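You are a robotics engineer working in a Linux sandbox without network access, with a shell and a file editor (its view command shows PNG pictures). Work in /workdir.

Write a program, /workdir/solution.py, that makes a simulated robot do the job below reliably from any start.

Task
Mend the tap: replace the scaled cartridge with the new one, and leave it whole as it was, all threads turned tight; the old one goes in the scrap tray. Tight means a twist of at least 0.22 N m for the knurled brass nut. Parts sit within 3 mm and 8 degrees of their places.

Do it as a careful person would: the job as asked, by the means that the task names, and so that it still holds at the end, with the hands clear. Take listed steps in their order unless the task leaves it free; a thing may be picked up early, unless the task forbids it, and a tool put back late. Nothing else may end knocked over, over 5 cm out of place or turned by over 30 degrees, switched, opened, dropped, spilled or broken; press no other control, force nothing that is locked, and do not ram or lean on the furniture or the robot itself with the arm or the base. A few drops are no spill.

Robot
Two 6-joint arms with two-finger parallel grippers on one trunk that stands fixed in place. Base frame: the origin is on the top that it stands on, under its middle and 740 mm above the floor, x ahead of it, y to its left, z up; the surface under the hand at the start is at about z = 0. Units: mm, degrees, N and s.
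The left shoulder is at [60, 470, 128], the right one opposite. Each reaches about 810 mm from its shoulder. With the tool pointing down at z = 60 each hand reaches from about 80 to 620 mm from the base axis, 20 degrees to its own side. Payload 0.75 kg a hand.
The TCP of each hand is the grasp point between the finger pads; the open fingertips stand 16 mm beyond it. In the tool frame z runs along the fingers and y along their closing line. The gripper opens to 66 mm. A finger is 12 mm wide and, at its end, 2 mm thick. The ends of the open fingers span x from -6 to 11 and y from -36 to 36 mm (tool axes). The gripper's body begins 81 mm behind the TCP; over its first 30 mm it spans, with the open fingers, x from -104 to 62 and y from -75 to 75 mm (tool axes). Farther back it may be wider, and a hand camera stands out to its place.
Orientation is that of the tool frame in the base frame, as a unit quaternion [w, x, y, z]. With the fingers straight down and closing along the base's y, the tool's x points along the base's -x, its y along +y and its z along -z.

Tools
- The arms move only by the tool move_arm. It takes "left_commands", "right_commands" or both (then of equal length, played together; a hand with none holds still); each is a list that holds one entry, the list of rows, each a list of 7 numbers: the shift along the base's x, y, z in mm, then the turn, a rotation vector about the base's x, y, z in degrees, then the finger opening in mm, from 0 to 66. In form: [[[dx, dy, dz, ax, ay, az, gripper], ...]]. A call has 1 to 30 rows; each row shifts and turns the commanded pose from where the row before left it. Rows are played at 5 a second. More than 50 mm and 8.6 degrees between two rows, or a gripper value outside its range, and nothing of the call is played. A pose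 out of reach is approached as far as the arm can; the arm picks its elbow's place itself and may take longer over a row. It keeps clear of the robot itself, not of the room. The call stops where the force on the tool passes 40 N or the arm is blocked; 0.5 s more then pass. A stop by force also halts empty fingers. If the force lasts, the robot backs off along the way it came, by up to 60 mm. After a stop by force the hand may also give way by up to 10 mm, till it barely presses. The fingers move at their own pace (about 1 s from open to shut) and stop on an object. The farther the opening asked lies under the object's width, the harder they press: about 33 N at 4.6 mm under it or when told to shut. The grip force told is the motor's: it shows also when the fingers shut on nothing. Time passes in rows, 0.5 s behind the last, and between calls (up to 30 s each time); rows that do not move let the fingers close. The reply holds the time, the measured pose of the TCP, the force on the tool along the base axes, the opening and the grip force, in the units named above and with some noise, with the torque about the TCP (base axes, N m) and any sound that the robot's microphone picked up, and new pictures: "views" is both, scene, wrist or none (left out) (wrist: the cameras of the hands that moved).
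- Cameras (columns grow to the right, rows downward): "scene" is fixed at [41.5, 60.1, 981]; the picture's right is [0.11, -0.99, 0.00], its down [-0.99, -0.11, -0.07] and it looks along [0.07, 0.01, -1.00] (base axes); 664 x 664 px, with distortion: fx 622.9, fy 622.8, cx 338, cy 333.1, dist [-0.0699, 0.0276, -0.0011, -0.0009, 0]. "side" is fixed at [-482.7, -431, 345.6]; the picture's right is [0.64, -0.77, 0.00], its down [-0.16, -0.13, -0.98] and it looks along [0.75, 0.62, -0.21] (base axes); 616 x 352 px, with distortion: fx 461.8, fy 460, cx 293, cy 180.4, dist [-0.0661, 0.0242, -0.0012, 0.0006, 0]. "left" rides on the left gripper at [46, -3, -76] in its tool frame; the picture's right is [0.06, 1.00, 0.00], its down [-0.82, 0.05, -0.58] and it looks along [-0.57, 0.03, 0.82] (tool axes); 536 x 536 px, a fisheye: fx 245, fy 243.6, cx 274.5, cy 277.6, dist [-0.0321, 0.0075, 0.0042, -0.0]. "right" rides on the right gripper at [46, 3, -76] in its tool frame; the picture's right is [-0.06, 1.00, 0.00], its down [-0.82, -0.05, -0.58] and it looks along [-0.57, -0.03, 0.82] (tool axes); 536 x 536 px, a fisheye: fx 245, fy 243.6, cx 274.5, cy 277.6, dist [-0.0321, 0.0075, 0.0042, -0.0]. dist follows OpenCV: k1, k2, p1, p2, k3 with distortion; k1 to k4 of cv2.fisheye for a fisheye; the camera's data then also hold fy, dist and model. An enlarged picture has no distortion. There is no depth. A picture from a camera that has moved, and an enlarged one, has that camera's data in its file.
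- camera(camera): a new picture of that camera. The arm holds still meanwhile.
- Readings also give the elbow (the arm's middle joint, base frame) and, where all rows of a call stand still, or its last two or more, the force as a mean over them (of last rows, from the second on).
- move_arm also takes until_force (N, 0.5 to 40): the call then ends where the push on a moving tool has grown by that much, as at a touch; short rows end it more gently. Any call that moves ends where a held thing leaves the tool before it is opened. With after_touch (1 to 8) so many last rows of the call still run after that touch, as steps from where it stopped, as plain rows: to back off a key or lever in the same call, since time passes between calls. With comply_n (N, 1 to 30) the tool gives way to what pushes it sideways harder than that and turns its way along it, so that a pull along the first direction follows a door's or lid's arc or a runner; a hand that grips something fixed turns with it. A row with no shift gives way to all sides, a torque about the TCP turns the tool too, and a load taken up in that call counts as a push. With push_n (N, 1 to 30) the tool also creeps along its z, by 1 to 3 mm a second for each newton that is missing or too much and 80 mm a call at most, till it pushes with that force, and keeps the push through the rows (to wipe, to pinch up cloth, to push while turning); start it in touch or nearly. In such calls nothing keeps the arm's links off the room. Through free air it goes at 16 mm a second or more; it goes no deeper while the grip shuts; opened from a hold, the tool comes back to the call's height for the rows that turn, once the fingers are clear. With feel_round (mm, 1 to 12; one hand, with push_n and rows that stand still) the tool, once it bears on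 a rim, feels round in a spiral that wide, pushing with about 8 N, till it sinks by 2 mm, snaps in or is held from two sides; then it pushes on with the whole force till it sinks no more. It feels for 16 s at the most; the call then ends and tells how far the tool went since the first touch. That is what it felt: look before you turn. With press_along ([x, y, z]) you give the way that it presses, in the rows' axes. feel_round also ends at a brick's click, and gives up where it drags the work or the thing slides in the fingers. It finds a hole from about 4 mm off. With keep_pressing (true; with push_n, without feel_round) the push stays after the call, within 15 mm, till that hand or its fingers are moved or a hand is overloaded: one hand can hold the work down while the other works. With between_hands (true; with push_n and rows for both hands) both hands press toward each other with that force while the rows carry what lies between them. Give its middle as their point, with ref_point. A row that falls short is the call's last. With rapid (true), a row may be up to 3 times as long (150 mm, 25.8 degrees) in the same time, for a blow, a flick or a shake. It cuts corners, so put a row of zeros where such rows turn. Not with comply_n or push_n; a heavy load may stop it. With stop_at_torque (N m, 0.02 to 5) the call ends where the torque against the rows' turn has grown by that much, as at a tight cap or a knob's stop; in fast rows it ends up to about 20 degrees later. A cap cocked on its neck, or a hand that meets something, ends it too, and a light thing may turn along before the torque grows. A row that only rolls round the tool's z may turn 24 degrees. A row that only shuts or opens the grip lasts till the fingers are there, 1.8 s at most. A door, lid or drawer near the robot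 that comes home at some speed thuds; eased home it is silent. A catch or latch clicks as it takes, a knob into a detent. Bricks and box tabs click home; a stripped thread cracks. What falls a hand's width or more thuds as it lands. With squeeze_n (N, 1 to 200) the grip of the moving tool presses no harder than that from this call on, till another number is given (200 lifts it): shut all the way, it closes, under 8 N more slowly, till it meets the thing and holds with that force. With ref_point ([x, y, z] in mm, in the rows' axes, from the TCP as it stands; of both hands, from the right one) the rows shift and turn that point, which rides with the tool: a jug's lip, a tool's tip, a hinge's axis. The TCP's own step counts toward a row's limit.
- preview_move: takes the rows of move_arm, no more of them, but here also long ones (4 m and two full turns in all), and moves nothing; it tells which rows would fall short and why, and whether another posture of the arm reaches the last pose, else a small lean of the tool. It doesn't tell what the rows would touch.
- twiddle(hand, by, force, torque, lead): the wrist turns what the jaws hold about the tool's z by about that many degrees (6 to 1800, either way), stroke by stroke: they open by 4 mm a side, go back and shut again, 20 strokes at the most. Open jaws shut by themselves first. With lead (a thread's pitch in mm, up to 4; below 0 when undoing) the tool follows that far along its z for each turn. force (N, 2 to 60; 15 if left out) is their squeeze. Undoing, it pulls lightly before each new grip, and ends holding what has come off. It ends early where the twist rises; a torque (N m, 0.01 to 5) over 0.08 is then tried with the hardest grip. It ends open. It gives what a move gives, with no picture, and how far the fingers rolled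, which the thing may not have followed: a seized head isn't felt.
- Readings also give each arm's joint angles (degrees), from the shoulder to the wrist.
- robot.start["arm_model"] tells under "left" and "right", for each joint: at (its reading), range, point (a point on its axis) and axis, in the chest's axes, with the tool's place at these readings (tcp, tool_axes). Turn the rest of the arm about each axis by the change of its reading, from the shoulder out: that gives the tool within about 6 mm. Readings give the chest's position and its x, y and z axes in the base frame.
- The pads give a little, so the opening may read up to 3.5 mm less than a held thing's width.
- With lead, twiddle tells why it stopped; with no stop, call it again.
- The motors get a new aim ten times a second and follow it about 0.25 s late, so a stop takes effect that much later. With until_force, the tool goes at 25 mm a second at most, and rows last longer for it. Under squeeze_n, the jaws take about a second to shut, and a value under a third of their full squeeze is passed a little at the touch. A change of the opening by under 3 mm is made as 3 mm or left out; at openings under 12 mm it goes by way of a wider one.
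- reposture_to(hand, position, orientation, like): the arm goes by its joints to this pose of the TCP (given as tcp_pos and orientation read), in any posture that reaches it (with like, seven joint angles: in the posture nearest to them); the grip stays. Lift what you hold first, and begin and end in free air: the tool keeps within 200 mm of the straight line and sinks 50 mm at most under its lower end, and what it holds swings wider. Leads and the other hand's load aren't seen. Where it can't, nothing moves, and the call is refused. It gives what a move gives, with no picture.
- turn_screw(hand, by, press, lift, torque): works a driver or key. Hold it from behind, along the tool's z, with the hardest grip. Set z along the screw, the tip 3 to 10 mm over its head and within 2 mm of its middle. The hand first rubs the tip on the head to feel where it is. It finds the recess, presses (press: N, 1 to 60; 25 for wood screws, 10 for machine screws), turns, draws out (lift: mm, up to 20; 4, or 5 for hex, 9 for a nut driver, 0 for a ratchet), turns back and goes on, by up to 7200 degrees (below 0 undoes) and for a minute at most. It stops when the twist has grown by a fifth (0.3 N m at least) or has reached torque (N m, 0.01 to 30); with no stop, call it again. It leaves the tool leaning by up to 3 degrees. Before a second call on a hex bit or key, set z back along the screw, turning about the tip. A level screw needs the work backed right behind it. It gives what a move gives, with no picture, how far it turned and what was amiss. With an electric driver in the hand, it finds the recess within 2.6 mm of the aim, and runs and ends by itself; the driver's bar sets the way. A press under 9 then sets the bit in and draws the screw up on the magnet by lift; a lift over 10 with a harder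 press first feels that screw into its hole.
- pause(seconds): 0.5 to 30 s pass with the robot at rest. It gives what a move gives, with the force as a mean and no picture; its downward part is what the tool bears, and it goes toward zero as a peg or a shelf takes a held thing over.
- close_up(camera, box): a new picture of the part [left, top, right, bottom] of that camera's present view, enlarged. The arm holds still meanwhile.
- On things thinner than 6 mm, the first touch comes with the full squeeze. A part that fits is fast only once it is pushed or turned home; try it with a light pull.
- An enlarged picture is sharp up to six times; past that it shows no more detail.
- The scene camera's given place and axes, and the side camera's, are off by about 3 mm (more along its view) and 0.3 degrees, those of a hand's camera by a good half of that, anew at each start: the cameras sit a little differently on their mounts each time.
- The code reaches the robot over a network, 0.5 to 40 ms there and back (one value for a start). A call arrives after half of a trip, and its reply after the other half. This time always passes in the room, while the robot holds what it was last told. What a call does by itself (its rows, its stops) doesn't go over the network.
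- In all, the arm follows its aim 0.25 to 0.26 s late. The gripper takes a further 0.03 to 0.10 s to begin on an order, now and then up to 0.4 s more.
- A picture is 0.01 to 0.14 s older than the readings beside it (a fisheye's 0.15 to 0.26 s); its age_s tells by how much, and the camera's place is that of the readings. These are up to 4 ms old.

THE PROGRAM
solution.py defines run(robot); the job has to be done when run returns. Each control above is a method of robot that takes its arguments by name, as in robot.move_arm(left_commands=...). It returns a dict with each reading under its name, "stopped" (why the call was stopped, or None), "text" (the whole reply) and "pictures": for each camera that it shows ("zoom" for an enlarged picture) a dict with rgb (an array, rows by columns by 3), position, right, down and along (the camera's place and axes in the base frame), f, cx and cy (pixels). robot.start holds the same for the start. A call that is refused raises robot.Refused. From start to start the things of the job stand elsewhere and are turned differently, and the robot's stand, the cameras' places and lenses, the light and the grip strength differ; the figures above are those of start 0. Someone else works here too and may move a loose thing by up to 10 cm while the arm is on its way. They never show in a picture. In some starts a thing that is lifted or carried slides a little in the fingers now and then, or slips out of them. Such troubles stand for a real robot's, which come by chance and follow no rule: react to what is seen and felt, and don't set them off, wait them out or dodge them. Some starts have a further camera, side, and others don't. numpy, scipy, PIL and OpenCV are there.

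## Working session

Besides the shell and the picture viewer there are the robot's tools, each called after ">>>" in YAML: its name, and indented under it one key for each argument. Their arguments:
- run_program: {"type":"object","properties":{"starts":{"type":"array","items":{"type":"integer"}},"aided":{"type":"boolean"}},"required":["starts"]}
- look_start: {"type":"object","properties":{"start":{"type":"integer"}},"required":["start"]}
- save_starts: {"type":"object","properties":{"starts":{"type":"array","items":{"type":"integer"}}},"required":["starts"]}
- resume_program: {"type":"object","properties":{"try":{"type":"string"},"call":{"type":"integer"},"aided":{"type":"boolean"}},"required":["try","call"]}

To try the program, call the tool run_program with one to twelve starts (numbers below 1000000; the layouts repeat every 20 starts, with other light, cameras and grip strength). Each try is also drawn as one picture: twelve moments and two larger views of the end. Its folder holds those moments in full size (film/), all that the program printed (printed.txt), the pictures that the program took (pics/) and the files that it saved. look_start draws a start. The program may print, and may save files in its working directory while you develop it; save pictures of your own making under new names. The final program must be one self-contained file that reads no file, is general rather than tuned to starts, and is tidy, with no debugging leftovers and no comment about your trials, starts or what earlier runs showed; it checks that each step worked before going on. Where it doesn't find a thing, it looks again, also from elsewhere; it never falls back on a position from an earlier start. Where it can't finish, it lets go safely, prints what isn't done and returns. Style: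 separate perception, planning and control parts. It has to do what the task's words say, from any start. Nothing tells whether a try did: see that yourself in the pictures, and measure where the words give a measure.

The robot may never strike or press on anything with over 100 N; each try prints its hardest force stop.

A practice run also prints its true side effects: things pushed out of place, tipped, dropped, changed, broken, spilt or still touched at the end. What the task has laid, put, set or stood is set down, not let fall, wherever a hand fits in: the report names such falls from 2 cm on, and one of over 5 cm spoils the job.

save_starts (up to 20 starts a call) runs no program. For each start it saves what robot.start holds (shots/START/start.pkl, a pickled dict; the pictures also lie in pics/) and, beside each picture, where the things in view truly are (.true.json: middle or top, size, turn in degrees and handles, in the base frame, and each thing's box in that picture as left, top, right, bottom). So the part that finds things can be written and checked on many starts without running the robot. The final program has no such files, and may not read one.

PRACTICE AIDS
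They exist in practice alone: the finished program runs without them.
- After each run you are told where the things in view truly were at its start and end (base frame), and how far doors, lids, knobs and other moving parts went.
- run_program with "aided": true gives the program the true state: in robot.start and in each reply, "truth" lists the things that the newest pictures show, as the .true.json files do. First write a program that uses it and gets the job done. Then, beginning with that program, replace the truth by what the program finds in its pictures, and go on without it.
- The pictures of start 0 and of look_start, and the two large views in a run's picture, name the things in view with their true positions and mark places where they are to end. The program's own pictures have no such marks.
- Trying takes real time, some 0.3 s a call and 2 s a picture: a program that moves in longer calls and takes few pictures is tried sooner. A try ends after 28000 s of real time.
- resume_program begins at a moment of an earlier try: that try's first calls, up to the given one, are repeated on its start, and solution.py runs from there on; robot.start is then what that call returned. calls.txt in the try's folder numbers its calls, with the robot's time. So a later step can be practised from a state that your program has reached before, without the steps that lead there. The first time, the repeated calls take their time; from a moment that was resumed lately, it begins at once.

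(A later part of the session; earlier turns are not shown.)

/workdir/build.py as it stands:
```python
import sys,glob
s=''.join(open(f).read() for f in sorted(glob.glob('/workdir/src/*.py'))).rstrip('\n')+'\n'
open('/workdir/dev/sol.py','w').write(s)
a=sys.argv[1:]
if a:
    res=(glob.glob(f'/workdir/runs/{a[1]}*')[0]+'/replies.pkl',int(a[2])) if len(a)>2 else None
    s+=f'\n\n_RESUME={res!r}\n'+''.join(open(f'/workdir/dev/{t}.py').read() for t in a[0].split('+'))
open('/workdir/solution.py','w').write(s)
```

```bash
cd /workdir; python build.py dbg+drop+ex22 062_start23 308; sed -n 150,215p runs/062_start21/log.txt | cut -c1-170
```

```text
    c234 set_fingers[0.0] x1 [112.    2.8  99.2] y-129 o45.3 M0.09 under [112.1   3.   72.2]
    c235 roll[-106.0] x1 [111.1   3.1 100.2] y-24 o45.3 M-0.02 under [111.3   3.4  73.2]
   #66 t598 search scrap tray (radial,130) s0.99 [  62.7 -245.7    0. ] y124.0 t0.0
   #67 t598 search new cartridge (radial,130) s0.06 [252.8 -25.2   0. ] y-0.0 t0.0
   #68 t603 match nut s0.84 [161.4 238.6  35.5] y119.4 t2.1 d[ 0.5 -0.3  1.6  1.7 -1.6 -0. ]
    c244 touch_down x3 [159.6 239.2  26.3] y-10 o45.3 M0.01 under [160.7 239.2   1. ]
    c246 set_fingers[65.3] x1 [159.2 241.8  26.4] y-10 o65.3 M0.00 under [160.3 242.2   1.1]
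   #69 t615 search nut (None,25) s0.80 [157.9 243.4   0. ] y-0.0 t0.0
   #70 t615 match nut s0.83 [159.6 242.1   0.3] y119.5 t0.1 d[-1.9 -0.9  0.3 -0.1 -0.   0. ]
take off the ring
   #71 t619 match ring s0.86 [112.2   2.5  89.3] y0.5 t0.1 d[ 0.5 -0.2 -0.7 -0.1  0.1 -0. ]
    c250 settle x0 [112.5   2.9 168.2] y-80 o57.3 M0.06 miss [-0.3 -0.3 -0.2 -0.  -0.2  0.4]
    c258 settle x7 [112.3   2.5 110.2] y-80 o57.3 M-0.03 miss [-0.1  0.  -0.2  0.5 -0.1  0.2]
    c259 set_fingers[0.0] x1 [112.4   2.6 110.3] y-80 o33.5 M0.02 under [112.4   2.3  90.3]
   #72 t632 match scaled cartridge s0.76 [112.6   3.3  48.7] y0.9 t0.1 d[0.9 0.6 0.7 0.1 0.1 0.4]
   #73 t635 search scrap tray (radial,130) s0.99 [  62.7 -245.7    0. ] y124.0 t0.0
   #74 t635 search new cartridge (radial,130) s0.00 [222.  103.6   0. ] y-0.0 t0.0
   #75 t640 match ring s0.74 [262.4 258.8  30.1] y39.9 t3.7 d[ 0.7 -0.6 -0.8 -2.7 -0.8  0. ]
    c269 touch_down x3 [264.1 253.8  21.4] y-40 o33.5 M0.06 under [264.5 253.9   0.6]
    c271 set_fingers[53.5] x1 [263.8 254.9  21.4] y-40 o53.6 M-0.05 under [264.3 255.1   0.6]
   #76 t651 search ring (None,25) s1.00 [264.5 255.1   0. ] y-0.0 t0.0
   #77 t651 match ring s0.81 [263.9 255.    1. ] y39.8 t0.3 d[-0.5  0.3  1.  -0.3  0.   0. ]
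put the scaled cartridge into the scrap tray
   #78 t651 search scrap tray (radial,130) s0.99 [  62.7 -245.7    0. ] y124.0 t0.0
   #79 t651 search new cartridge (radial,130) s0.81 [244.4 -23.8   0. ] y-0.0 t0.0
   #80 t663 match FINGERS s0.71 [-1.1 -0.2  1.9] y0.1 t0.0 d[-1.1 -0.2  1.9  0.  -0.   0.1]
   #81 t663 search tap (fisheye,80) s0.90 [123.7   6.8   0. ] y-6.0 t0.0
   #82 t663 match BOARD s0.92 [124.7  10.1   2.5] y-3.4 t0.6 d[ 0.6  3.4  2.5 -0.3 -0.6  2.6]
   #83 t663 match tap s0.77 [124.8  10.3   1.3] y-3.2 t0.9 d[ 0.1  0.2 -1.2  1.1  0.4  0.1]
   cal [ 0.9 -0.5  0.5  0.1  0.9 -1.6] [ 0.   0.3 -2.2] [-0. -0. -0.] [111.7   2.8   0. ] y-0.7 t0.0 res [ 0. -0.  0.] 0.0
   #84 t666 match BOARD s0.93 [112.9   2.5   0.7] y-0.7 t0.7 d[ 1.2 -0.2  0.7 -0.7 -0.1 -0. ]
   #85 t666 match tap s0.73 [113.    2.6  -0.2] y-0.7 t0.3 d[ 1.3 -0.1 -0.2 -0.3 -0.   0. ]
   #86 t666 match tap s0.73 [113.    2.5  -0.1] y-0.7 t0.4 d[ 0.1 -0.  -0.8  0.3  0.1  0.1]
   cal [ 0.4 -0.7  0.7  0.2  0.7 -3.1] [ 0.   0.3 -2.2] [ 0. -0.  0.] [111.7   2.9   0. ] y0.3 t0.0 res [-0.  -0.2 -0. ] 0.2
   #87 t669 match BOARD s0.91 [111.4   2.1   0.6] y0.4 t0.7 d[-0.3 -0.8  0.6  0.2  0.7  0.1]
   #88 t669 match tap s0.89 [111.4   2.1   0.6] y0.4 t0.6 d[-0.3 -0.8  0.6  0.4 -0.4  0. ]
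   cal [ 0.2 -0.4  0.4  0.4  1.  -3.5] [ 0.   0.3 -2.2] [-0.4 -0.1 -0.2] [111.7   2.7   0. ] y0.5 t0.0 res [ 0.3  0.6 -0.1] 0.8
   #89 t674 match BOARD s0.92 [112.    1.1  -0.8] y0.4 t0.5 d[ 0.3 -1.6 -0.8 -0.4  0.3 -0.1]
   #90 t674 match tap s0.93 [112.    1.   -0.8] y0.5 t0.3 d[ 0.3 -1.7 -0.8  0.2  0.3 -0. ]
   cal [ 0.3 -0.5  0.5  0.2  0.9 -3.2] [ 0.   0.3 -2.2] [-0.1 -0.3 -0.4] [111.6   1.6   0. ] y0.4 t0.0 res [-0.3  0.8  0.5] 1.0
   #91 t678 match scaled cartridge s0.75 [111.9   0.9  47.8] y1.0 t0.1 d[-0.6 -1.3 -0.9 -0.1 -0.1  0.3]
    c290 settle x3 [111.9   0.9 168.1] y91 o32.0 M0.07 miss [-0.  -0.  -0.1  0.2  0.   0.4]
    c292 settle x1 [111.4   0.6 128.9] y91 o32.0 M0.02 miss [ 0.5  0.3  0.1 -0.4  0.2  0.1]
    c293 set_fingers[0.0] x1 [111.1   0.6 127.7] y91 o8.0 M-0.06 under [111.    1.1  46.7]
    c296 !! forced drop of scaled cartridge: the held thing left the tool
  the right arm stopped: forced: the held thing left the tool
    c297 set_fingers[0.0] x1 [ 97.5 -65.9 181.1] y91 o0.0 M0.03 under [ 98.1 -65.  100.1]
    c299 set_fingers[20.0] x1 [ 96.9 -67.5 181.5] y91 o20.0 M-0.04 under [ 97.5 -67.1 100.5]
   #92 t711 !! likeness scaled cartridge at [253.5 142.1  20. ] s-0.09 mid[228.7 142.6  45.5] t164
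   #93 t737 !! likeness scaled cartridge at [111.6   1.6 100. ] s0.12 mid[112.3   3.6  92.4] t3
   #94 t770 !! likeness scaled cartridge at [ 97.5 -65.9  20. ] s0.01 mid[113.7 -23.9  63.3] t148
   #95 t801 !! likeness scaled cartridge at [257.5 234.1  20. ] s-0.05 mid[260.5 253.3  13.5] t150
   #96 t841 !! likeness scaled cartridge at [-58.5 -65.9  20. ] s-0.01 mid[-55.5 -13.4  57.3] t12
   #97 t869 !! likeness scaled cartridge at [-222.5  -49.9   20. ] s-0.12 mid[-198.3  -14.9   50.2] t168
   #98 t925 !! likeness scaled cartridge at [-106.5  -41.9   20. ] s-0.12 mid[-77.3 -12.4  34. ] t148
   #99 t959 !! likeness scaled cartridge at [77.5 94.1 20. ] s0.01 mid[84.7 52.8  3.6] t108
   #100 t999 !! likeness scaled cartridge at [ 417.5 -189.9   20. ] s-0.06 mid[ 424.2 -171.7   57.6] t158
   #101 t1036 !! likeness scaled cartridge at [-54.5  62.1  20. ] s-0.01 mid[-40.5  17.6  49. ] t138
   #102 t1070 !! likeness scaled cartridge at [   5.5 -293.9   20. ] s-0.11 mid[  36.7 -302.2   49.5] t172
   #103 t1112 !! likeness scaled cartridge at [-106.5   42.1   20. ] s-0.11 mid[-75.5  29.1  53.5] t153
   #104 t1143 !! likeness scaled cartridge at [ 161.5 -233.9   20. ] s-0.10 mid[ 128.2 -270.9   32.7] t178
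   #105 t1179 !! likeness scaled cartridge at [109.5 150.1  20. ] s-0.07 mid[132.2 116.8   9.3] t71
Stopped: the scaled cartridge is nowhere to be seen. Not done: put the scaled cartridge into the scrap tray; fit the new cartridge; fit the ring; fit the nut; fit the dom
    c395 set_fingers[66.0] x1 [ 230.3 -259.6  269.7] y-21 o65.7 M0.06
    c397 set_fingers[85.7] x1 [ 230.9 -258.9  272.8] y-21 o65.7 M0.03
```

>>> resume_program:
  try: "062_start23"
  call: 308

```text
start 23: the program ran to its end; ended at 1086 s after 220 calls; force stops 0; side effects: none; picture: runs/063_start23/film.png
truly, at the start (base frame, mm): cartridge middle [189.0, -22.0, 43.0], turned 65.0 degrees; chrome dome cover middle [221.0, 100.0, 87.0], turned -180.0 degrees; chrome tap lever middle [221.0, 132.0, 135.0], turned -180.0 degrees; scrap tray top [258.0, -172.0, 4.0], turned -111.0 degrees; scrap tray middle [258.0, -172.0, 15.0], turned -111.0 degrees; tap leaflet middle [522.0, 313.0, 133.0], turned -108.0 degrees
truly, at the end (base frame, mm): cartridge middle [221.0, 99.0, 91.0], turned 180.0 degrees; chrome dome cover middle [221.0, 100.0, 87.0], turned 17.0 degrees; chrome tap lever middle [220.0, 132.0, 135.0], turned -178.0 degrees; scaled cartridge middle [258.0, -174.0, 47.0], turned 150.0 degrees; scrap tray top [258.0, -172.0, 4.0], turned -111.0 degrees; tap leaflet middle [522.0, 313.0, 133.0], turned -108.0 degrees; scrap tray middle [258.0, -172.0, 15.0], turned -111.0 degrees
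  the left arm stopped: forced: the held thing left the tool
  the left arm stopped: forced: the held thing left the tool
  the left arm stopped: forced: the held thing left the tool
The tap is mended.
```

```bash
cd /workdir; python build.py dbg+drop+ex22 062_start21 299
```

```text
(no output)
```

>>> resume_program:
  try: "062_start21"
  call: 299

```text
start 21: the program ran to its end; ended at 1735 s after 351 calls; force stops 0; side effects: none; picture: runs/064_start21/film.png
truly, at the start (base frame, mm): cartridge middle [251.0, -23.0, 43.0], turned 18.0 degrees; chrome dome cover middle [121.0, 0.0, 87.0], turned -180.0 degrees; chrome tap lever middle [121.0, 32.0, 135.0], turned -180.0 degrees; scrap tray top [68.0, -247.0, 4.0], turned -55.0 degrees; tap leaflet middle [428.0, 90.0, 133.0], turned -96.0 degrees; scrap tray middle [68.0, -247.0, 15.0], turned -55.0 degrees
truly, at the end (base frame, mm): cartridge middle [121.0, -1.0, 91.0], turned 178.0 degrees; red clamp ring middle [121.0, 0.0, 94.0], turned 180.0 degrees; knurled brass nut middle [121.0, 0.0, 88.0], turned 39.0 degrees; chrome dome cover middle [121.0, 0.0, 87.0], turned -158.0 degrees; chrome tap lever middle [120.0, 32.0, 135.0], turned -179.0 degrees; scaled cartridge middle [70.0, -251.0, 47.0], turned -179.0 degrees; scrap tray top [68.0, -247.0, 4.0], turned -55.0 degrees; scrap tray middle [68.0, -247.0, 15.0], turned -55.0 degrees
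  the lever does not stand where it was
  the lever is not between the fingers as it should be
  the right arm stopped: forced: the held thing left the tool
  the left arm stopped: forced: the held thing left the tool
  the left arm stopped: forced: the held thing left the tool
The tap is mended.
```

```bash
cd /workdir; cp -r src src_v55; python build.py; cat src/d2_lug.py src/e1_arm.py src/e2_bench.py
```

```text
def best_match(view, shape, guesses, covariance, hiders=()):
    """The best fit from several guesses; a clear one ends the search."""
    best = None
    for guess in guesses:
        seen = match(view, shape, guess, covariance, hiders)
        if best is None or seen.support > best.support:
            best = seen
        if best.support > 0.8:
            break
    return best


def find_lug(view, placed):
    """A cartridge's pose, turned by quarters so that it fits the white lug, if that shows."""
    def whiteness(turned):
        points = LUG.outline((inverse(turned) @ view.pose)[:3, 3])[0]
        if len(points) < 5:
            return 0.0
        white = [view.sample(view.share("grey"), carry(turned @ upright(yaw=aside), points)[None])
                 for aside in (0, -26, 26)]
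        return white[0].mean() - np.mean(white[1:])

    options = [placed @ upright(yaw=turn) for turn in (0, 90, 180, 270)]
    scores = np.array([whiteness(option) for option in options])
    second, first = np.sort(scores)[-2:]
    return options[scores.argmax()] if first > max(second, 0) + 0.35 else None


# ======================================================================================
# Planning: the arms
# ======================================================================================

def read_tool(reply, side):
    tool = pose(reply[f"{side}_tcp_pos"])
    tool[:3, :3] = Rotation.from_quat(np.roll(reply[f"{side}_orientation"], -1)).as_matrix()
    return tool


class Arm:
    """The kinematics of one arm, and what has been learnt about the errors of its readings."""

    def __init__(self, start, side):
        model = start["arm_model"][side]
        chest = np.array(start["chest position"])
        self.moving = [i for i, (low, high) in enumerate(model["range"]) if high > low]
        self.rest, self.ranges, self.points, axes = (np.array(model[key], float)[self.moving]
                                                     for key in ("at", "range", "point", "axis"))
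        self.points += chest
        self.axes = unit(axes)
        self.tool = frame(np.array(model["tcp"]) + chest, model["tool_axes"])
        self.shoulder, elbow, wrist = self.points[[1, 2, 4]]
        self.span = np.linalg.norm(elbow - self.shoulder) + np.linalg.norm(wrist - elbow)
        self.hand_length = np.linalg.norm(self.tool[:3, 3] - wrist)
        self.given_mount = inverse(read_tool(start, side)) @ View(start["pictures"][side]).pose
        self.forget()

    def forget(self):
        self.offsets = np.zeros(6)  # true joint angles less their readings
        self.mount = self.finger_mount = self.given_mount  # the camera in the tool frame
        self.sightings = []  # joint readings, the tap in the camera's frame, and its weights
        self.tap = None  # the place of the tap that agrees best with them

    def forward(self, joints, with_jacobian=False):
        chain, axes, points = np.eye(4), [], []
        for axis, point, angle in zip(self.axes, self.points, joints - self.rest):
            axes.append(chain[:3, :3] @ axis)
            points.append(carry(chain, point))
            link = pose(turn=axis * angle)
            link[:3, 3] = point - link[:3, :3] @ point
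            chain = chain @ link
        tool = chain @ self.tool
        if not with_jacobian:
            return tool
        return tool, np.c_[np.radians(np.cross(axes, tool[:3, 3] - np.array(points))), axes].T

    def solve(self, target, joints):
        """The joint angles nearest to `joints` that bring the tool to `target`."""
        joints = np.array(joints, float)
        for _ in range(25):
            tool, jacobian = self.forward(joints, with_jacobian=True)
            change = np.linalg.solve(jacobian.T @ jacobian + 1e-4 * np.eye(6),
                                     jacobian.T @ step_between(tool, target))
            largest = np.abs(change).max()
            joints += change * 15 / max(largest, 15)
            if largest < 1e-3:
                break
        return joints

    def bearing(self, xy):
        away = np.asarray(xy, float)[..., :2] - self.shoulder[:2]
        return np.degrees(np.arctan2(away[..., 1], away[..., 0]))

    def twist(self, xy, yaw):
        """How far the wrist is rolled from the middle of its range at this place and yaw."""
        return wrap(yaw - self.bearing(xy))

    def ceiling(self, xy):
        """The greatest height that the downward tool reaches in comfort over these places."""
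        radius = np.linalg.norm(np.asarray(xy, float)[..., :2] - self.shoulder[:2], axis=-1)
        rise = np.sqrt(np.maximum((self.span - 18) ** 2 - radius ** 2, 0))
        height = self.shoulder[2] + rise - self.hand_length
        return np.where((radius > 135) & (rise > 0), np.minimum(height, 340), -np.inf)

    def reaches(self, poses):
        """Whether the tool can go through these poses, of which the first is a downward one."""
        place, joints = poses[0][:3, 3], self.rest
        yaws = self.bearing(place) + np.linspace(0, self.twist(place, yaw_of(poses[0])), 3)
        for target in [upright(*place, yaw) @ DOWN for yaw in yaws] + poses[1:]:
            joints = self.solve(target, joints)
            leeway = np.min((self.ranges - joints[:, None]) * [-1, 1])
            miss = np.abs(step_between(self.forward(joints), target)).max()
            stretch = np.linalg.norm(carry(target, [0, 0, -self.hand_length]) - self.shoulder)
            if miss > 1 or leeway < 8 or abs(joints[4]) < 15 or stretch > self.span - 8:
                return False
        return True

    def calibrate(self, view, seen, tap, deviations):
        """Add a sighting of the tap, and fit the joints' offsets and the camera's mount to all.

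        `tap` is where the tap is thought to be, to within `deviations` of x, y and yaw.
        """
        joints = view.joints
        error = np.linalg.inv(seen.information + 1e-6 * np.eye(6)) + spread(*[0.3] * 3, *[0.1] * 3)
        weights = np.linalg.inv(np.linalg.cholesky(error))
        self.sightings.append((joints, inverse(seen.pose) @ view.pose, weights))
        scale = np.r_[[2.5] * 6, 0.5, 0.4, 0.5, 0.2, 0.2, 0.2, deviations]

        def unpack(values):
            offsets, mount, (x, y, yaw) = np.split(values * scale, [6, 12])
            return offsets, self.finger_mount @ from_six(mount), tap @ upright(x, y, 0, yaw)

        def misses(values):
            offsets, mount, place = unpack(values)
            return np.concatenate([values] + [
                weight @ six(into_tap @ inverse(self.forward(read + offsets) @ mount) @ place)
                for read, into_tap, weight in self.sightings])

        self.offsets, self.mount, self.tap = unpack(least_squares(misses, np.zeros(15)).x)


# ======================================================================================
# Planning: the bench
# ======================================================================================

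MARGINS = (22, 14, 8, 3)  # room to keep at the sides: the first of these that can be had
HEADROOM = 16
UNFIT = -1000  # the merit of a pose that has no room
NECK_TOP, STEM_TOP, TRAY_FLOOR = 80, 134, 4
TAP_CEILING, TABLE_CEILING = 190, 150  # a hand works at a place if it can rise so high there


def hull(part, held):
    """Points round a part, in the frame of the tool that holds it at the pose `held`."""
    points = [circle(8) * block.radius + [0, y, z] for block in part.blocks
              for y in np.arange(block.near, block.far + 1, 18) for z in (0, block.top)]
    return carry(held, np.vstack([*points, np.zeros(3)]))


def firmly_held(part, held):
    """Whether a part lies near enough to the middle of the fingers, and in line with them."""
    x, _, z = carry(held, [0, 0, part.grip])
    return abs(x) < 7 and abs(z) < 8 and tilt_of(DOWN @ held) < 10


class Bench:
    """Where the things are, and where there is room between them."""

    def __init__(self):
        self.places = {TRUNK: TRUNK_PLACE}
        self.fitted = set()  # the parts that are on the tap
        self.lost = {}  # parts that are not known to stand ready, and where they were last
        self.scene = self.last_scene = None  # the first and the latest free view from above

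    def seat(self, part, rise=0.0):
        return self.places[TAP] @ upright(z=part.seat + rise)

    def fit(self, part):
        self.fitted.add(part)
        self.places[part] = self.seat(part)

    def take(self, part):
        self.fitted.discard(part)
        self.places.pop(part, None)

    def lose(self, part, last):
        self.take(part)
        self.lost[part] = last.copy()

    def move_tap(self, place):
        change = place @ inverse(self.places[TAP])
        for thing in self.fitted | {TAP}:
            self.places[thing] = change @ self.places[thing]

    def on_tap(self, but=None):
        """The shapes of the parts on the tap, with their poses."""
        return [(part.shape, self.places[part]) for part in self.fitted - {but}]

    def hiders(self, part):
        """What may hide a part that is on the tap or over it."""
        return [(BOARD, self.places[TAP]), *self.on_tap(but=part)]

    def at_tap(self, place, within=25):
        return distance(place, self.places[TAP]) < within

    def in_tray(self, place):
        x, y, _ = carry(inverse(self.places[TRAY]), place[:3, 3])
        return abs(x) < 68 and abs(y) < 48

    def hover(self, part, yaw):
        """The pose from which a hand looks down on a part."""
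        place = self.places[part]
        top = max(place[2, 3] + part.height, STEM_TOP if part in self.fitted else 0)
        return upright(*place[:2, 3], top + 34, yaw) @ DOWN

    def heights(self, xy, margin, ignore=()):
        """How high things stand within `margin` of these points."""
        heights = np.zeros(xy.shape[:-1])
        for thing, place in self.places.items():
            if thing not in ignore:
                x, y = np.moveaxis((xy - place[:2, 3]) @ levelled(place)[:2, :2], -1, 0)
                for block in thing.blocks:
                    heights = np.maximum(heights, block.heights(x, y, margin, place[2, 3]))
        return heights

    def floor(self, xy, yaw, points, margin, ignore=()):
        """The lowest height of the TCP at which these points of the tool are over everything."""
        heading = np.exp(1j * np.radians(yaw))[..., None] * (-points[:, 0] + 1j * points[:, 1])
        plan = np.asarray(xy)[..., None, :2] + np.stack([heading.real, heading.imag], axis=-1)
        return (self.heights(plan, margin, ignore) + points[:, 2]).max(axis=-1)

    def room(self, xy, z, yaws, ignore, points=gripper_underside(OPEN)):
        """For each yaw, the widest of the margins that these points of a tool have here."""
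        yaws = np.asarray(yaws, float)
        return np.max([margin * (self.floor(xy, yaws, points, margin, ignore) <= z)
                       for margin in MARGINS], axis=0)

    def clearance(self, tool, points):
        """The widest of the margins that these points of a tool have in any pose of it."""
        points = carry(tool, points)
        return next((margin for margin in MARGINS
                     if np.all(points[:, 2] > self.heights(points[:, :2], margin) + 3)), 0)

    def on_leaflet(self, points):
        """How much the leaflet, whose drawings may pass for parts, shows at these points."""
        near = self.heights(points[..., :2], 60, ignore=set(self.places) - {LEAFLET}) > 0
        return near * np.minimum(*(view.sample(view.share("white"), points)
                                   for view in (self.scene, self.last_scene)))

    def admits(self, part, placed):
        """Whether a part can lie so: on the tap over its seat, or else clear of other things."""
        middle, body = carry(placed, part.middle), carry(placed, part.body)
        if self.at_tap(placed, within=45) and middle[2] > 60:
            return middle[2] > part.seat + part.middle[2] - 3
        buried = np.mean(self.heights(body[:, :2], -8) > body[:, 2] + 4)
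        return buried < 0.2 and self.on_leaflet(body[None]).mean() < 0.2

    def merit(self, arm, xy, z, yaws, ignore, twist=0.0):
        """How good each yaw is for work at this place: room first, then a wrist near `twist`."""
        twists, room = arm.twist(xy, np.asarray(yaws, float)), self.room(xy, z, yaws, ignore)
        merit = np.where(room, 10 * room, UNFIT) - 0.3 * np.abs(twists - twist)
        return np.where(np.abs(twists) < 155, merit, -np.inf)

    def best_yaw(self, arm, xy, z, ignore=(), twist=0.0, load=None):
        """The best yaw for work at this place; `load` are points under a part in the fingers."""
        yaws = np.arange(-180, 180, 10.0)
        merit = self.merit(arm, xy, z, yaws, ignore, twist)
        if load is not None:
            merit += 10 * self.room(xy, load[:, 2].max(), yaws, ignore, load)
        return yaws[merit.argmax()]

    def merit_at_tap(self, arm, part, yaws, twist=0.0):
        return self.merit(arm, self.places[TAP][:2, 3], part.seat + part.grip, yaws,
                          {TAP, part} | self.fitted, twist)

    def grip_yaw(self, arm, part, for_tap):
        """The best yaw for taking a part, and for bringing it to the tap if that is to follow.

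        None means that the part has to be moved first.
        """
        place = self.places[part]
        turns = np.array(part.grip_yaws or range(-180, 180, 10), float)
        yaws = yaw_of(place) + turns
        if part in self.fitted:
            return yaws[self.merit_at_tap(arm, part, yaws).argmax()]
        merit = self.merit(arm, place[:2, 3], part.grip, yaws, {part})
        if for_tap and part.grip_yaws:
            merit += self.merit_at_tap(arm, part, yaw_of(self.places[TAP]) + turns)
        return yaws[merit.argmax()] if merit.max() > UNFIT / 2 else None

    def lookouts(self, arm):
        """Poses from which a hand's camera surveys its side of the bench."""
        side = np.sign(arm.shoulder[1])
        for x, y, yaw in ((170, 170, -60), (270, 90, -90), (110, 130, -120), (230, 260, 20)):
            xy = (x, side * y)
            yield upright(*xy, min(arm.ceiling(xy), 270), side * yaw) @ DOWN

    def tap_lookouts(self, arm):
        """Poses from which a hand's camera sees the tap: from before it, then from over it."""
        tap = self.places[TAP][:2, 3]
        toward = unit(arm.shoulder[:2] - tap)
        views = [(130, 250, 0), (190, 190, 0)]
        if arm.ceiling(tap) >= TAP_CEILING:
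            views += [(10, 196, 70), (10, 196, -70)]
        for away, z, twist in views:
            xy = tap + min(away, np.linalg.norm(arm.shoulder[:2] - tap) - 230) * toward
            z = min(z, arm.ceiling(xy))
            yield upright(*xy, z, self.best_yaw(arm, xy, z, self.fitted, twist=twist)) @ DOWN

    def peepholes(self, arm, point):
        """Two poses, well apart, from which a hand's camera sees what lies at this point."""
        options, yaws = [], np.arange(-180, 180, 30.0)
        for xy in level_grid(point, 120, 40, 0).reshape(-1, 3)[:, :2]:
            z = min(arm.ceiling(xy), max(point[2] + 110, 160))
            if z > point[2] + 80:
                for yaw, merit in zip(yaws, self.merit(arm, xy, z - HEADROOM, yaws, ())):
                    tool = upright(*xy, z, yaw) @ DOWN
                    x, y, _ = carry(inverse(tool), point)
                    if -45 < x < 110 and abs(y) < 130 and merit > 0:
                        options.append((merit - np.hypot(x, y), tool))
        tools = [tool for _, tool in sorted(options, key=SCORE, reverse=True)]
        return tools[:1] + [tool for tool in tools
                            if distance(tool @ arm.mount, tools[0] @ arm.mount) > 70][:1]

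    def stroke(self, arm):
        """The yaws, in rising order, between which the wrist is to turn the nut."""
        middle = arm.bearing(self.places[TAP][:2, 3])
        options = [(middle + shift - half, middle + shift + half)
                   for half in (90, 60, 40) for shift in range(-60, 61, 15)]
        return max(options, key=lambda ends: 0.6 * (ends[1] - ends[0])
                   + self.merit_at_tap(arm, NUT, np.linspace(*ends, 13)).min())

    def free_spots(self, arms, part, near):
        """Places near `near`, the best first, where the part can stand and these arms take it.

        The middle of the bench, which both arms reach, is kept for handing things over.
        """
        spots = level_grid((200, 0), 420, 20, 0).reshape(-1, 3)[:, :2]
        for arm in arms:
            spots = spots[(spots[:, 0] > 30) & (arm.ceiling(spots) > TABLE_CEILING + 5)
                          & (np.linalg.norm(spots - arm.shoulder[:2], axis=1) > 250)]
        gap = np.max([gap * (self.heights(spots, gap + part.radius, {part}) == 0)
                      for gap in range(0, 65, 5)], axis=0)
        spots, gap = spots[gap >= 15], gap[gap >= 15]
        if not len(spots):
            raise GiveUp(f"there is no free place for the {part.name}")
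        around = spots[:, None] + np.vstack([circle(12) * 20, circle(12) * 45])[:, :2]
        bare = self.scene.sample(self.scene.share("table"), np.insert(around, 2, 0, axis=-1))
        cost = np.linalg.norm(spots - near[:2], axis=1) - 4 * gap - 150 * bare.mean(axis=1)
        if len(arms) == 1:
            cost += 400 * (spots[:, 1] * np.sign(arms[0].shoulder[1]) < 90)
        best = np.argsort(cost)[:120]
        room = self.room(spots[best, None], part.grip, range(0, 360, 45), {part})
        return spots[best[np.argsort(cost[best] - 6 * room.mean(axis=1) - 20 * room.max(axis=1))]]

    def swing(self, arm, tool, points):
        """The way into a leaning pose: from a downward one round to over it, then straight down."""
        z = max(tool[2, 3], 196 if self.at_tap(tool, within=60) else 125)
        xy, yaw = tool[:2, 3] - 120 * tool[:2, 2], yaw_of(tool)
        clear = self.floor(xy, np.array(yaw), points, MARGINS[1]) + HEADROOM
        start = upright(*xy, max(np.clip(arm.ceiling(xy), 110, z), clear), yaw) @ DOWN
        step = step_between(start, upright(z=z - tool[2, 3]) @ tool)
        return [stepped(start, share * step) for share in np.linspace(0, 1, 4)] + [tool]

    def route(self, arm, start, goal, points, least=0.0):
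        """Poses, a row apart, that take the downward tool from start to goal over everything.

        `points` are those of the tool and its load; the way across is at least `least` high.
        """
        ends = np.array([start[:2, 3], goal[:2, 3]])
        first, last = (arm.bearing(end[:2, 3]) + arm.twist(end[:2, 3], yaw_of(end))
                       for end in (start, goal))
        vias = level_grid(ends.mean(axis=0), 240, 40, 0).reshape(-1, 3)[:, :2]
        vias = vias[np.isfinite(arm.ceiling(vias))]
        vias = vias[np.argsort(np.linalg.norm(vias[:, None] - ends, axis=2).sum(axis=1))][:70]
        corners, lower = [(*ends.mean(axis=0), (first + last) / 2)], min(start[2, 3], goal[2, 3])
        corners += [(*via, yaw) for via in vias for yaw in (first, last)]
        # As a last resort the trunk is left to the robot, which keeps clear of it by itself.
        for margin, ignore in [*product(MARGINS, [()]), (MARGINS[-1], [TRUNK])]:
            for corner in corners:
                plan = in_rows([(*ends[0], first), corner, (*ends[1], last)], (12, 12, 6))
                floor = self.floor(plan[:, :2], plan[:, 2], points, margin, ignore) + HEADROOM
                ceiling = arm.ceiling(plan[:, :2]) + 12
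                ceiling[:4] = np.maximum(ceiling[:4], start[2, 3])
                if ceiling.min() > 0 and np.all(floor <= np.maximum(ceiling, lower)):
                    z = arch(np.maximum(floor, least), start[2, 3], goal[2, 3])
                    z = np.minimum(z, np.maximum(ceiling, floor))
                    way = np.vstack([(*ends[0], first, start[2, 3]), np.c_[plan, z],
                                     (*ends[1], last, goal[2, 3])])
                    return [upright(x, y, z, yaw) @ DOWN
                            for x, y, yaw, z in in_rows(way, (26, 26, 7.5, 22))[1:]]
        raise NoWay("there is no way to that place")


def in_rows(corners, limits):
    """Evenly spaced points along a line with corners, no step longer than the limits."""
    corners = np.array(corners, float)
    run = np.r_[0, np.cumsum(np.linalg.norm(np.diff(corners, axis=0) / limits, axis=1) + 1e-9)]
    marks = np.linspace(0, run[-1], int(run[-1]) + 2)
    return np.stack([np.interp(marks, run, column) for column in corners.T], axis=1)


def arch(floor, first, last):
    """The lowest heights over `floor`, from `first` to `last`, that rise once and sink once."""
    padded = np.r_[floor[0], floor, floor[-1]]
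    floor = np.max([padded[:-2], floor, padded[2:], np.full_like(floor, min(first, last))], axis=0)
    return np.minimum(np.maximum.accumulate(floor), np.maximum.accumulate(floor[::-1])[::-1])
```

```bash
cd /workdir; cat src/f1_hand.py src/f2_crew.py; sed -n 240,250p src/d1_view.py
```

```text
# ======================================================================================
# Control
# ======================================================================================

# How far each joint hangs beyond its command, and how far it trails it either way by friction.
SAG = np.array([0, 0.8, 0.55, 0, 0.1, 0])
DEAD_BAND = np.array([0.24, 0.58, 0.37, 0.08, 0.04, 0.24])
TOO_CLOSE = "the arm would meet the robot's body"


def pushing(force):
    """The options of a move during which the hand pushes straight down."""
    return {"push_n": force, "press_along": [0, 0, -1]}


class Hand:
    """Moves one hand and takes its pictures. Poses are true ones, as far as they are known."""

    def __init__(self, robot, side):
        self.robot, self.side = robot, side
        self.arm = Arm(robot.start, side)
        self.lens = View(robot.start["pictures"][side])
        self.table_colour = None
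        self.slack = np.zeros(6)  # by how much the command leads each joint
        self.width = OPEN  # the opening that is asked for
        self.load, self.held = None, None  # the part in the fingers and its pose in the tool frame
        self.snapped = False  # whether a part has been heard to snap home
        self.note(robot.start)

    def note(self, reply):
        tool = read_tool(reply, self.side)
        angles = np.array(reply[f"{self.side}_joint angles"])[self.arm.moving]
        self.joints = self.arm.solve(tool, angles)
        self.pose = self.arm.forward(self.joints + self.arm.offsets)
        self.opening = reply[f"{self.side}_opening"]
        self.torque = reply[f"{self.side}_wrist_torque"] @ tool[:3, 2]
        self.reply = reply
        self.snapped |= "snap" in str(reply.get("heard"))

    def command(self, joints):
        """The commanded pose at which the arm has these joint angles."""
        return self.arm.forward(joints + self.slack - SAG)

    @property
    def roll_axis(self):
        return self.command(self.joints)[:3, 2]

    @property
    def load_pose(self):
        return self.pose @ self.held

    @property
    def underside(self):
        points = gripper_underside(self.opening)
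        return np.vstack([points, hull(self.load, self.held)]) if self.load else points

    # Pictures

    def look(self, point=None, half=125):
        """A picture from this hand: the whole view, or the part of it round a point enlarged."""
        if point is None:
            picture = self.robot.camera(camera=self.side)["pictures"][self.side]
        else:
            middle = self.lens.pixels(carry(inverse(self.pose @ self.arm.mount), point))
            corner = np.clip(middle - half, 0, self.lens.size - 2 * half - 1).astype(int)
            frame_box = [*corner.tolist(), *(corner + 2 * half).tolist()]
            picture = self.robot.close_up(camera=self.side, box=frame_box)["pictures"]["zoom"]
        view = View(picture)
        view.joints = self.arm.solve(view.pose @ inverse(self.arm.given_mount), self.joints)
        view.table_colour = self.table_colour
        self.joints = view.joints
        self.place(view)
        for edges, within in finger_wedges(self.opening):
            edges, within = (carry(inverse(self.arm.mount), points) for points in (edges, within))
            normals = np.cross(edges[:, 0], edges[:, 1])
            view.blind.append(normals * np.sign(normals @ within)[:, None])
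        return view

    def measure_mount(self):
        """Find where the camera sits on the hand from where it sees the open fingers."""
        view = self.look(self.pose[:3, 3])
        view.pose, view.blind = self.arm.given_mount, []
        seen = match(view, FINGERS, np.eye(4), spread(2, 2, 3, 0.15, 0.15, 0.15))
        if seen.support > AGREED:
            self.arm.mount = self.arm.finger_mount = inverse(seen.pose) @ view.pose

    def place(self, view):
        """Give the hand and its latest view the poses that the present calibration tells."""
        self.pose = self.arm.forward(view.joints + self.arm.offsets)
        view.pose = self.pose @ self.arm.mount

    # Moves by position

    def orders(self, steps):
        """These steps of shift and turn in the form that the robot takes."""
        return {f"{self.side}_commands": [[[*map(float, step), self.width] for step in steps]]}

    def send(self, steps, **options):
        """Have one call play these steps; tell why it was stopped, if it was."""
        before = self.joints
        reply = self.robot.move_arm(**self.orders(steps), **options)
        self.note(reply)
        moved = self.joints - before
        self.slack = np.where(np.abs(moved) > 0.2, np.sign(moved) * DEAD_BAND, self.slack)
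        return reply["stopped"] or (TOO_CLOSE if TOO_CLOSE in reply["text"] else None)

    def play(self, steps, **options):
        """Play any number of steps, of any length."""
        rows = []
        for step in steps:
            pieces = int(max(np.linalg.norm(step[:3]) / 48, np.linalg.norm(step[3:]) / 8.4)) + 1
            rows += [step / pieces] * pieces
        for first in range(0, len(rows), 30):
            stop = self.send(rows[first:first + 30], **options)
            if stop:
                raise Mishap(f"the {self.side} arm stopped: {stop}")

    def can_follow(self, poses):
        """Ask the robot whether it can take the tool through these poses."""
        joints = [self.joints]
        for target in poses:
            joints.append(self.arm.solve(target, joints[-1] + self.arm.offsets) - self.arm.offsets)
        commands = [self.command(each) for each in joints]
        reply = self.robot.preview_move(**self.orders(map(step_between, commands, commands[1:])))
        return "every row is in reach" in reply["text"]

    def follow(self, poses):
        """Go through these poses, leading each joint by the play that it has to take up."""
        arm, joints = self.arm, self.joints
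        commands = [self.command(joints)]
        for target in poses:
            ahead = arm.solve(target, joints + arm.offsets) - arm.offsets
            self.slack = np.clip(self.slack + 4 * (ahead - joints), -DEAD_BAND, DEAD_BAND)
            commands.append(self.command(ahead))
            joints = ahead
        lead = joints + self.slack
        self.play([*map(step_between, commands, commands[1:]), STILL, STILL])
        self.slack = np.clip(lead - self.joints, -DEAD_BAND, DEAD_BAND)

    def glide(self, target, pace=15.0):
        """Go straight to a pose near by, at most `pace` mm to a row."""
        start = self.pose
        step = step_between(start, target)
        rows = int(max(np.linalg.norm(step[:3]) / pace, np.linalg.norm(step[3:]) / 7)) + 1
        self.follow([stepped(start, step * (row + 1) / rows) for row in range(rows)])

    def rise(self, height, pace=15.0):
        self.glide(upright(z=height) @ self.pose, pace)

    def settle(self, target, within=1.0, lever=0.0, within_height=2.0, sink=np.inf):
        """Correct the pose until the point `lever` beyond the TCP is this near to its aim.

        With `sink` the hand comes down by so much at a time. That leaves the joints bearing
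        downward, so that the hand does not swerve when it goes on by feel.
        """
        tip = upright(z=lever)
        for attempt in range(12):
            miss = step_between(self.pose @ tip, target @ tip)
            ease = 1 + 0.05 * attempt
            turned = np.linalg.norm(miss[3:]) > 0.7 * ease
            if (not turned and np.linalg.norm(miss[:2]) < within * ease
                    and abs(miss[2]) < within_height * ease):
                return
            miss[3:] *= turned
            miss[2] = max(miss[2], -sink)
            self.glide(stepped(self.pose @ tip, 0.92 * miss) @ inverse(tip))
        if np.abs(step_between(self.pose, target)).max() > 5:
            raise Mishap(f"the {self.side} hand does not get to its aim")

    def set_fingers(self, width):
        self.width = float(min(width, OPEN))
        self.play([STILL] * 2)

    # Moves by feel

    def press(self, force, rows=5):
        """Creep down, by 2 mm a second for each newton short of this force."""
        self.play([STILL] * rows, **pushing(force))

    def touch_down(self):
        """Lower the hand gently until it comes no farther."""
        for count in range(12):
            height = self.pose[2, 3]
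            self.press(3, rows=8)
            if count and height - self.pose[2, 3] < 3:
                return
        raise Mishap("nothing is felt under the hand")

    def stir(self, drift, swing, radius=3.5):
        """Push lightly while going round in a spiral, and swinging about the fingers' axis.

        The middle of the spiral moves by `drift`.
        """
        row = np.arange(30)
        reach = np.minimum(radius * row / 20, radius) * (row < 29)
        path = np.zeros((30, 6))
        path[:, 0], path[:, 1] = reach * np.cos(row * np.pi / 4), reach * np.sin(row * np.pi / 4)
        path[:, :2] += np.outer(np.minimum(row / 6, 1), drift)
        path[:, 3:] = np.outer(swing * row / 29 * np.sin(row * 2 * np.pi / 14.5), self.roll_axis)
        self.play(np.diff(path, axis=0), **pushing(2))

    def roll(self, angle, pace=22.0, **options):
        """Turn clockwise, as seen from the wrist, about the fingers' axis; tell how far it went."""
        before = self.joints[5]
        rows = int(abs(angle) / pace) + 1
        self.send([np.r_[0, 0, 0, self.roll_axis * angle / rows]] * rows, **options)
        return abs(self.joints[5] - before)


class Crew:
    """The two hands, of which only one is out over the bench at a time."""

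    def __init__(self, robot, bench):
        self.bench = bench
        self.hands = [Hand(robot, side) for side in ("left", "right")]
        self.busy = None
        for hand in self.hands:
            bench.places[Thing(f"{hand.side} arm", ARM_FOOT)] = upright(*hand.arm.shoulder[:2])

    @property
    def engaged(self):
        """The hand that holds a part, or else the one that is out."""
        return next((hand for hand in self.hands if hand.load), self.busy)

    @staticmethod
    def home(hand):
        return upright(*hand.arm.shoulder[:2] + [210, 0], 320) @ DOWN

    def use(self, hand):
        """Send the other hand home, and take the tap to be where this one has seen it."""
        if self.busy not in (None, hand):
            self.travel(self.busy, self.home(self.busy), least=200)
        self.busy = hand
        if hand and hand.arm.sightings:
            self.bench.move_tap(hand.arm.tap)

    def travel(self, hand, goal, least=0.0):
        self.use(hand)
        if lean_of(hand.pose) > 12:
            start, *_, over, _ = self.bench.swing(hand.arm, hand.pose, hand.underside)
            hand.glide(over, pace=10)
            hand.glide(start)
        hand.follow(self.bench.route(hand.arm, hand.pose, goal, hand.underside, least))

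    def swing_in(self, hand, ways):
        """Bring a hand over the end of the first way that the robot can go; give that end."""
        for way in islice(ways, 0, 24, 2):
            with suppress(NoWay):
                self.travel(hand, way[0], least=125)
                if hand.can_follow(way[1:]):
                    hand.glide(way[-2])
                    return way[-1]
        return None

    def nearest(self, place):
        """The hand that has the most height to spare at a place; the left one if both have."""
        return max(self.hands, key=lambda hand: hand.arm.ceiling(place[:2, 3])
                   + 20 * (hand.side == "left"))

    def able(self, *places):
        """The hands that can work at all these places, the one that is out already first."""
        def reaches(hand, place):
            need = TAP_CEILING if self.bench.at_tap(place) else TABLE_CEILING
            ceiling = hand.arm.ceiling(place[:2, 3])
            return ceiling >= need or (hand is self.nearest(place) and ceiling >= need - 70)

        hands = [hand for hand in self.hands if all(reaches(hand, place) for place in places)]
        return sorted(hands, key=lambda hand: hand is not self.busy)


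        placed = placed @ from_six(change)
        covariance = np.linalg.inv(information / 25 + prior)
    return Match(placed, information, support)
```

View /workdir/runs/064_start21/film.png

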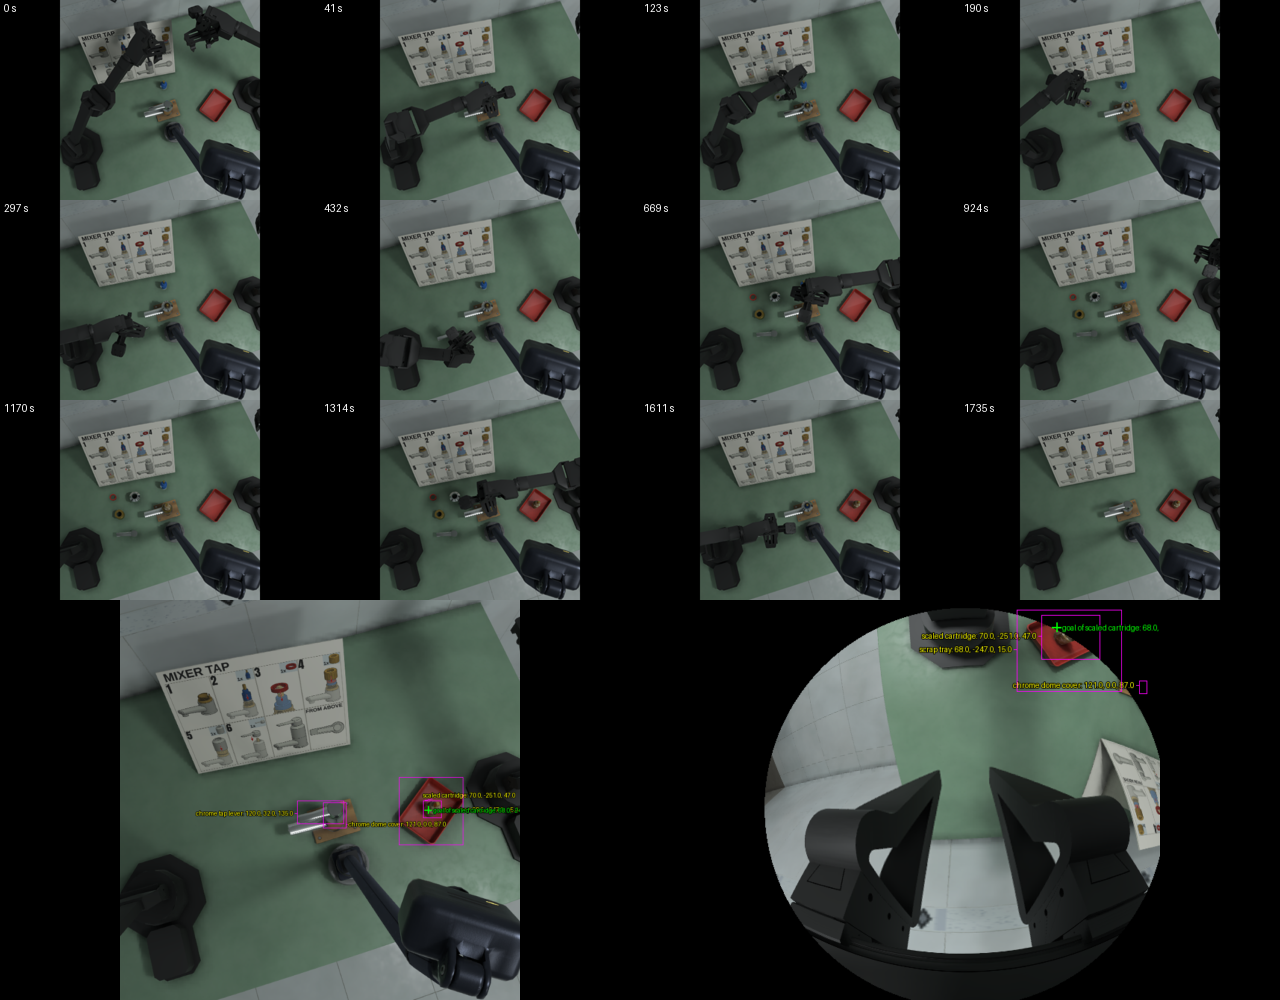

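```bash
cd /workdir; python build.py dbg
```

```text
(no output)
```

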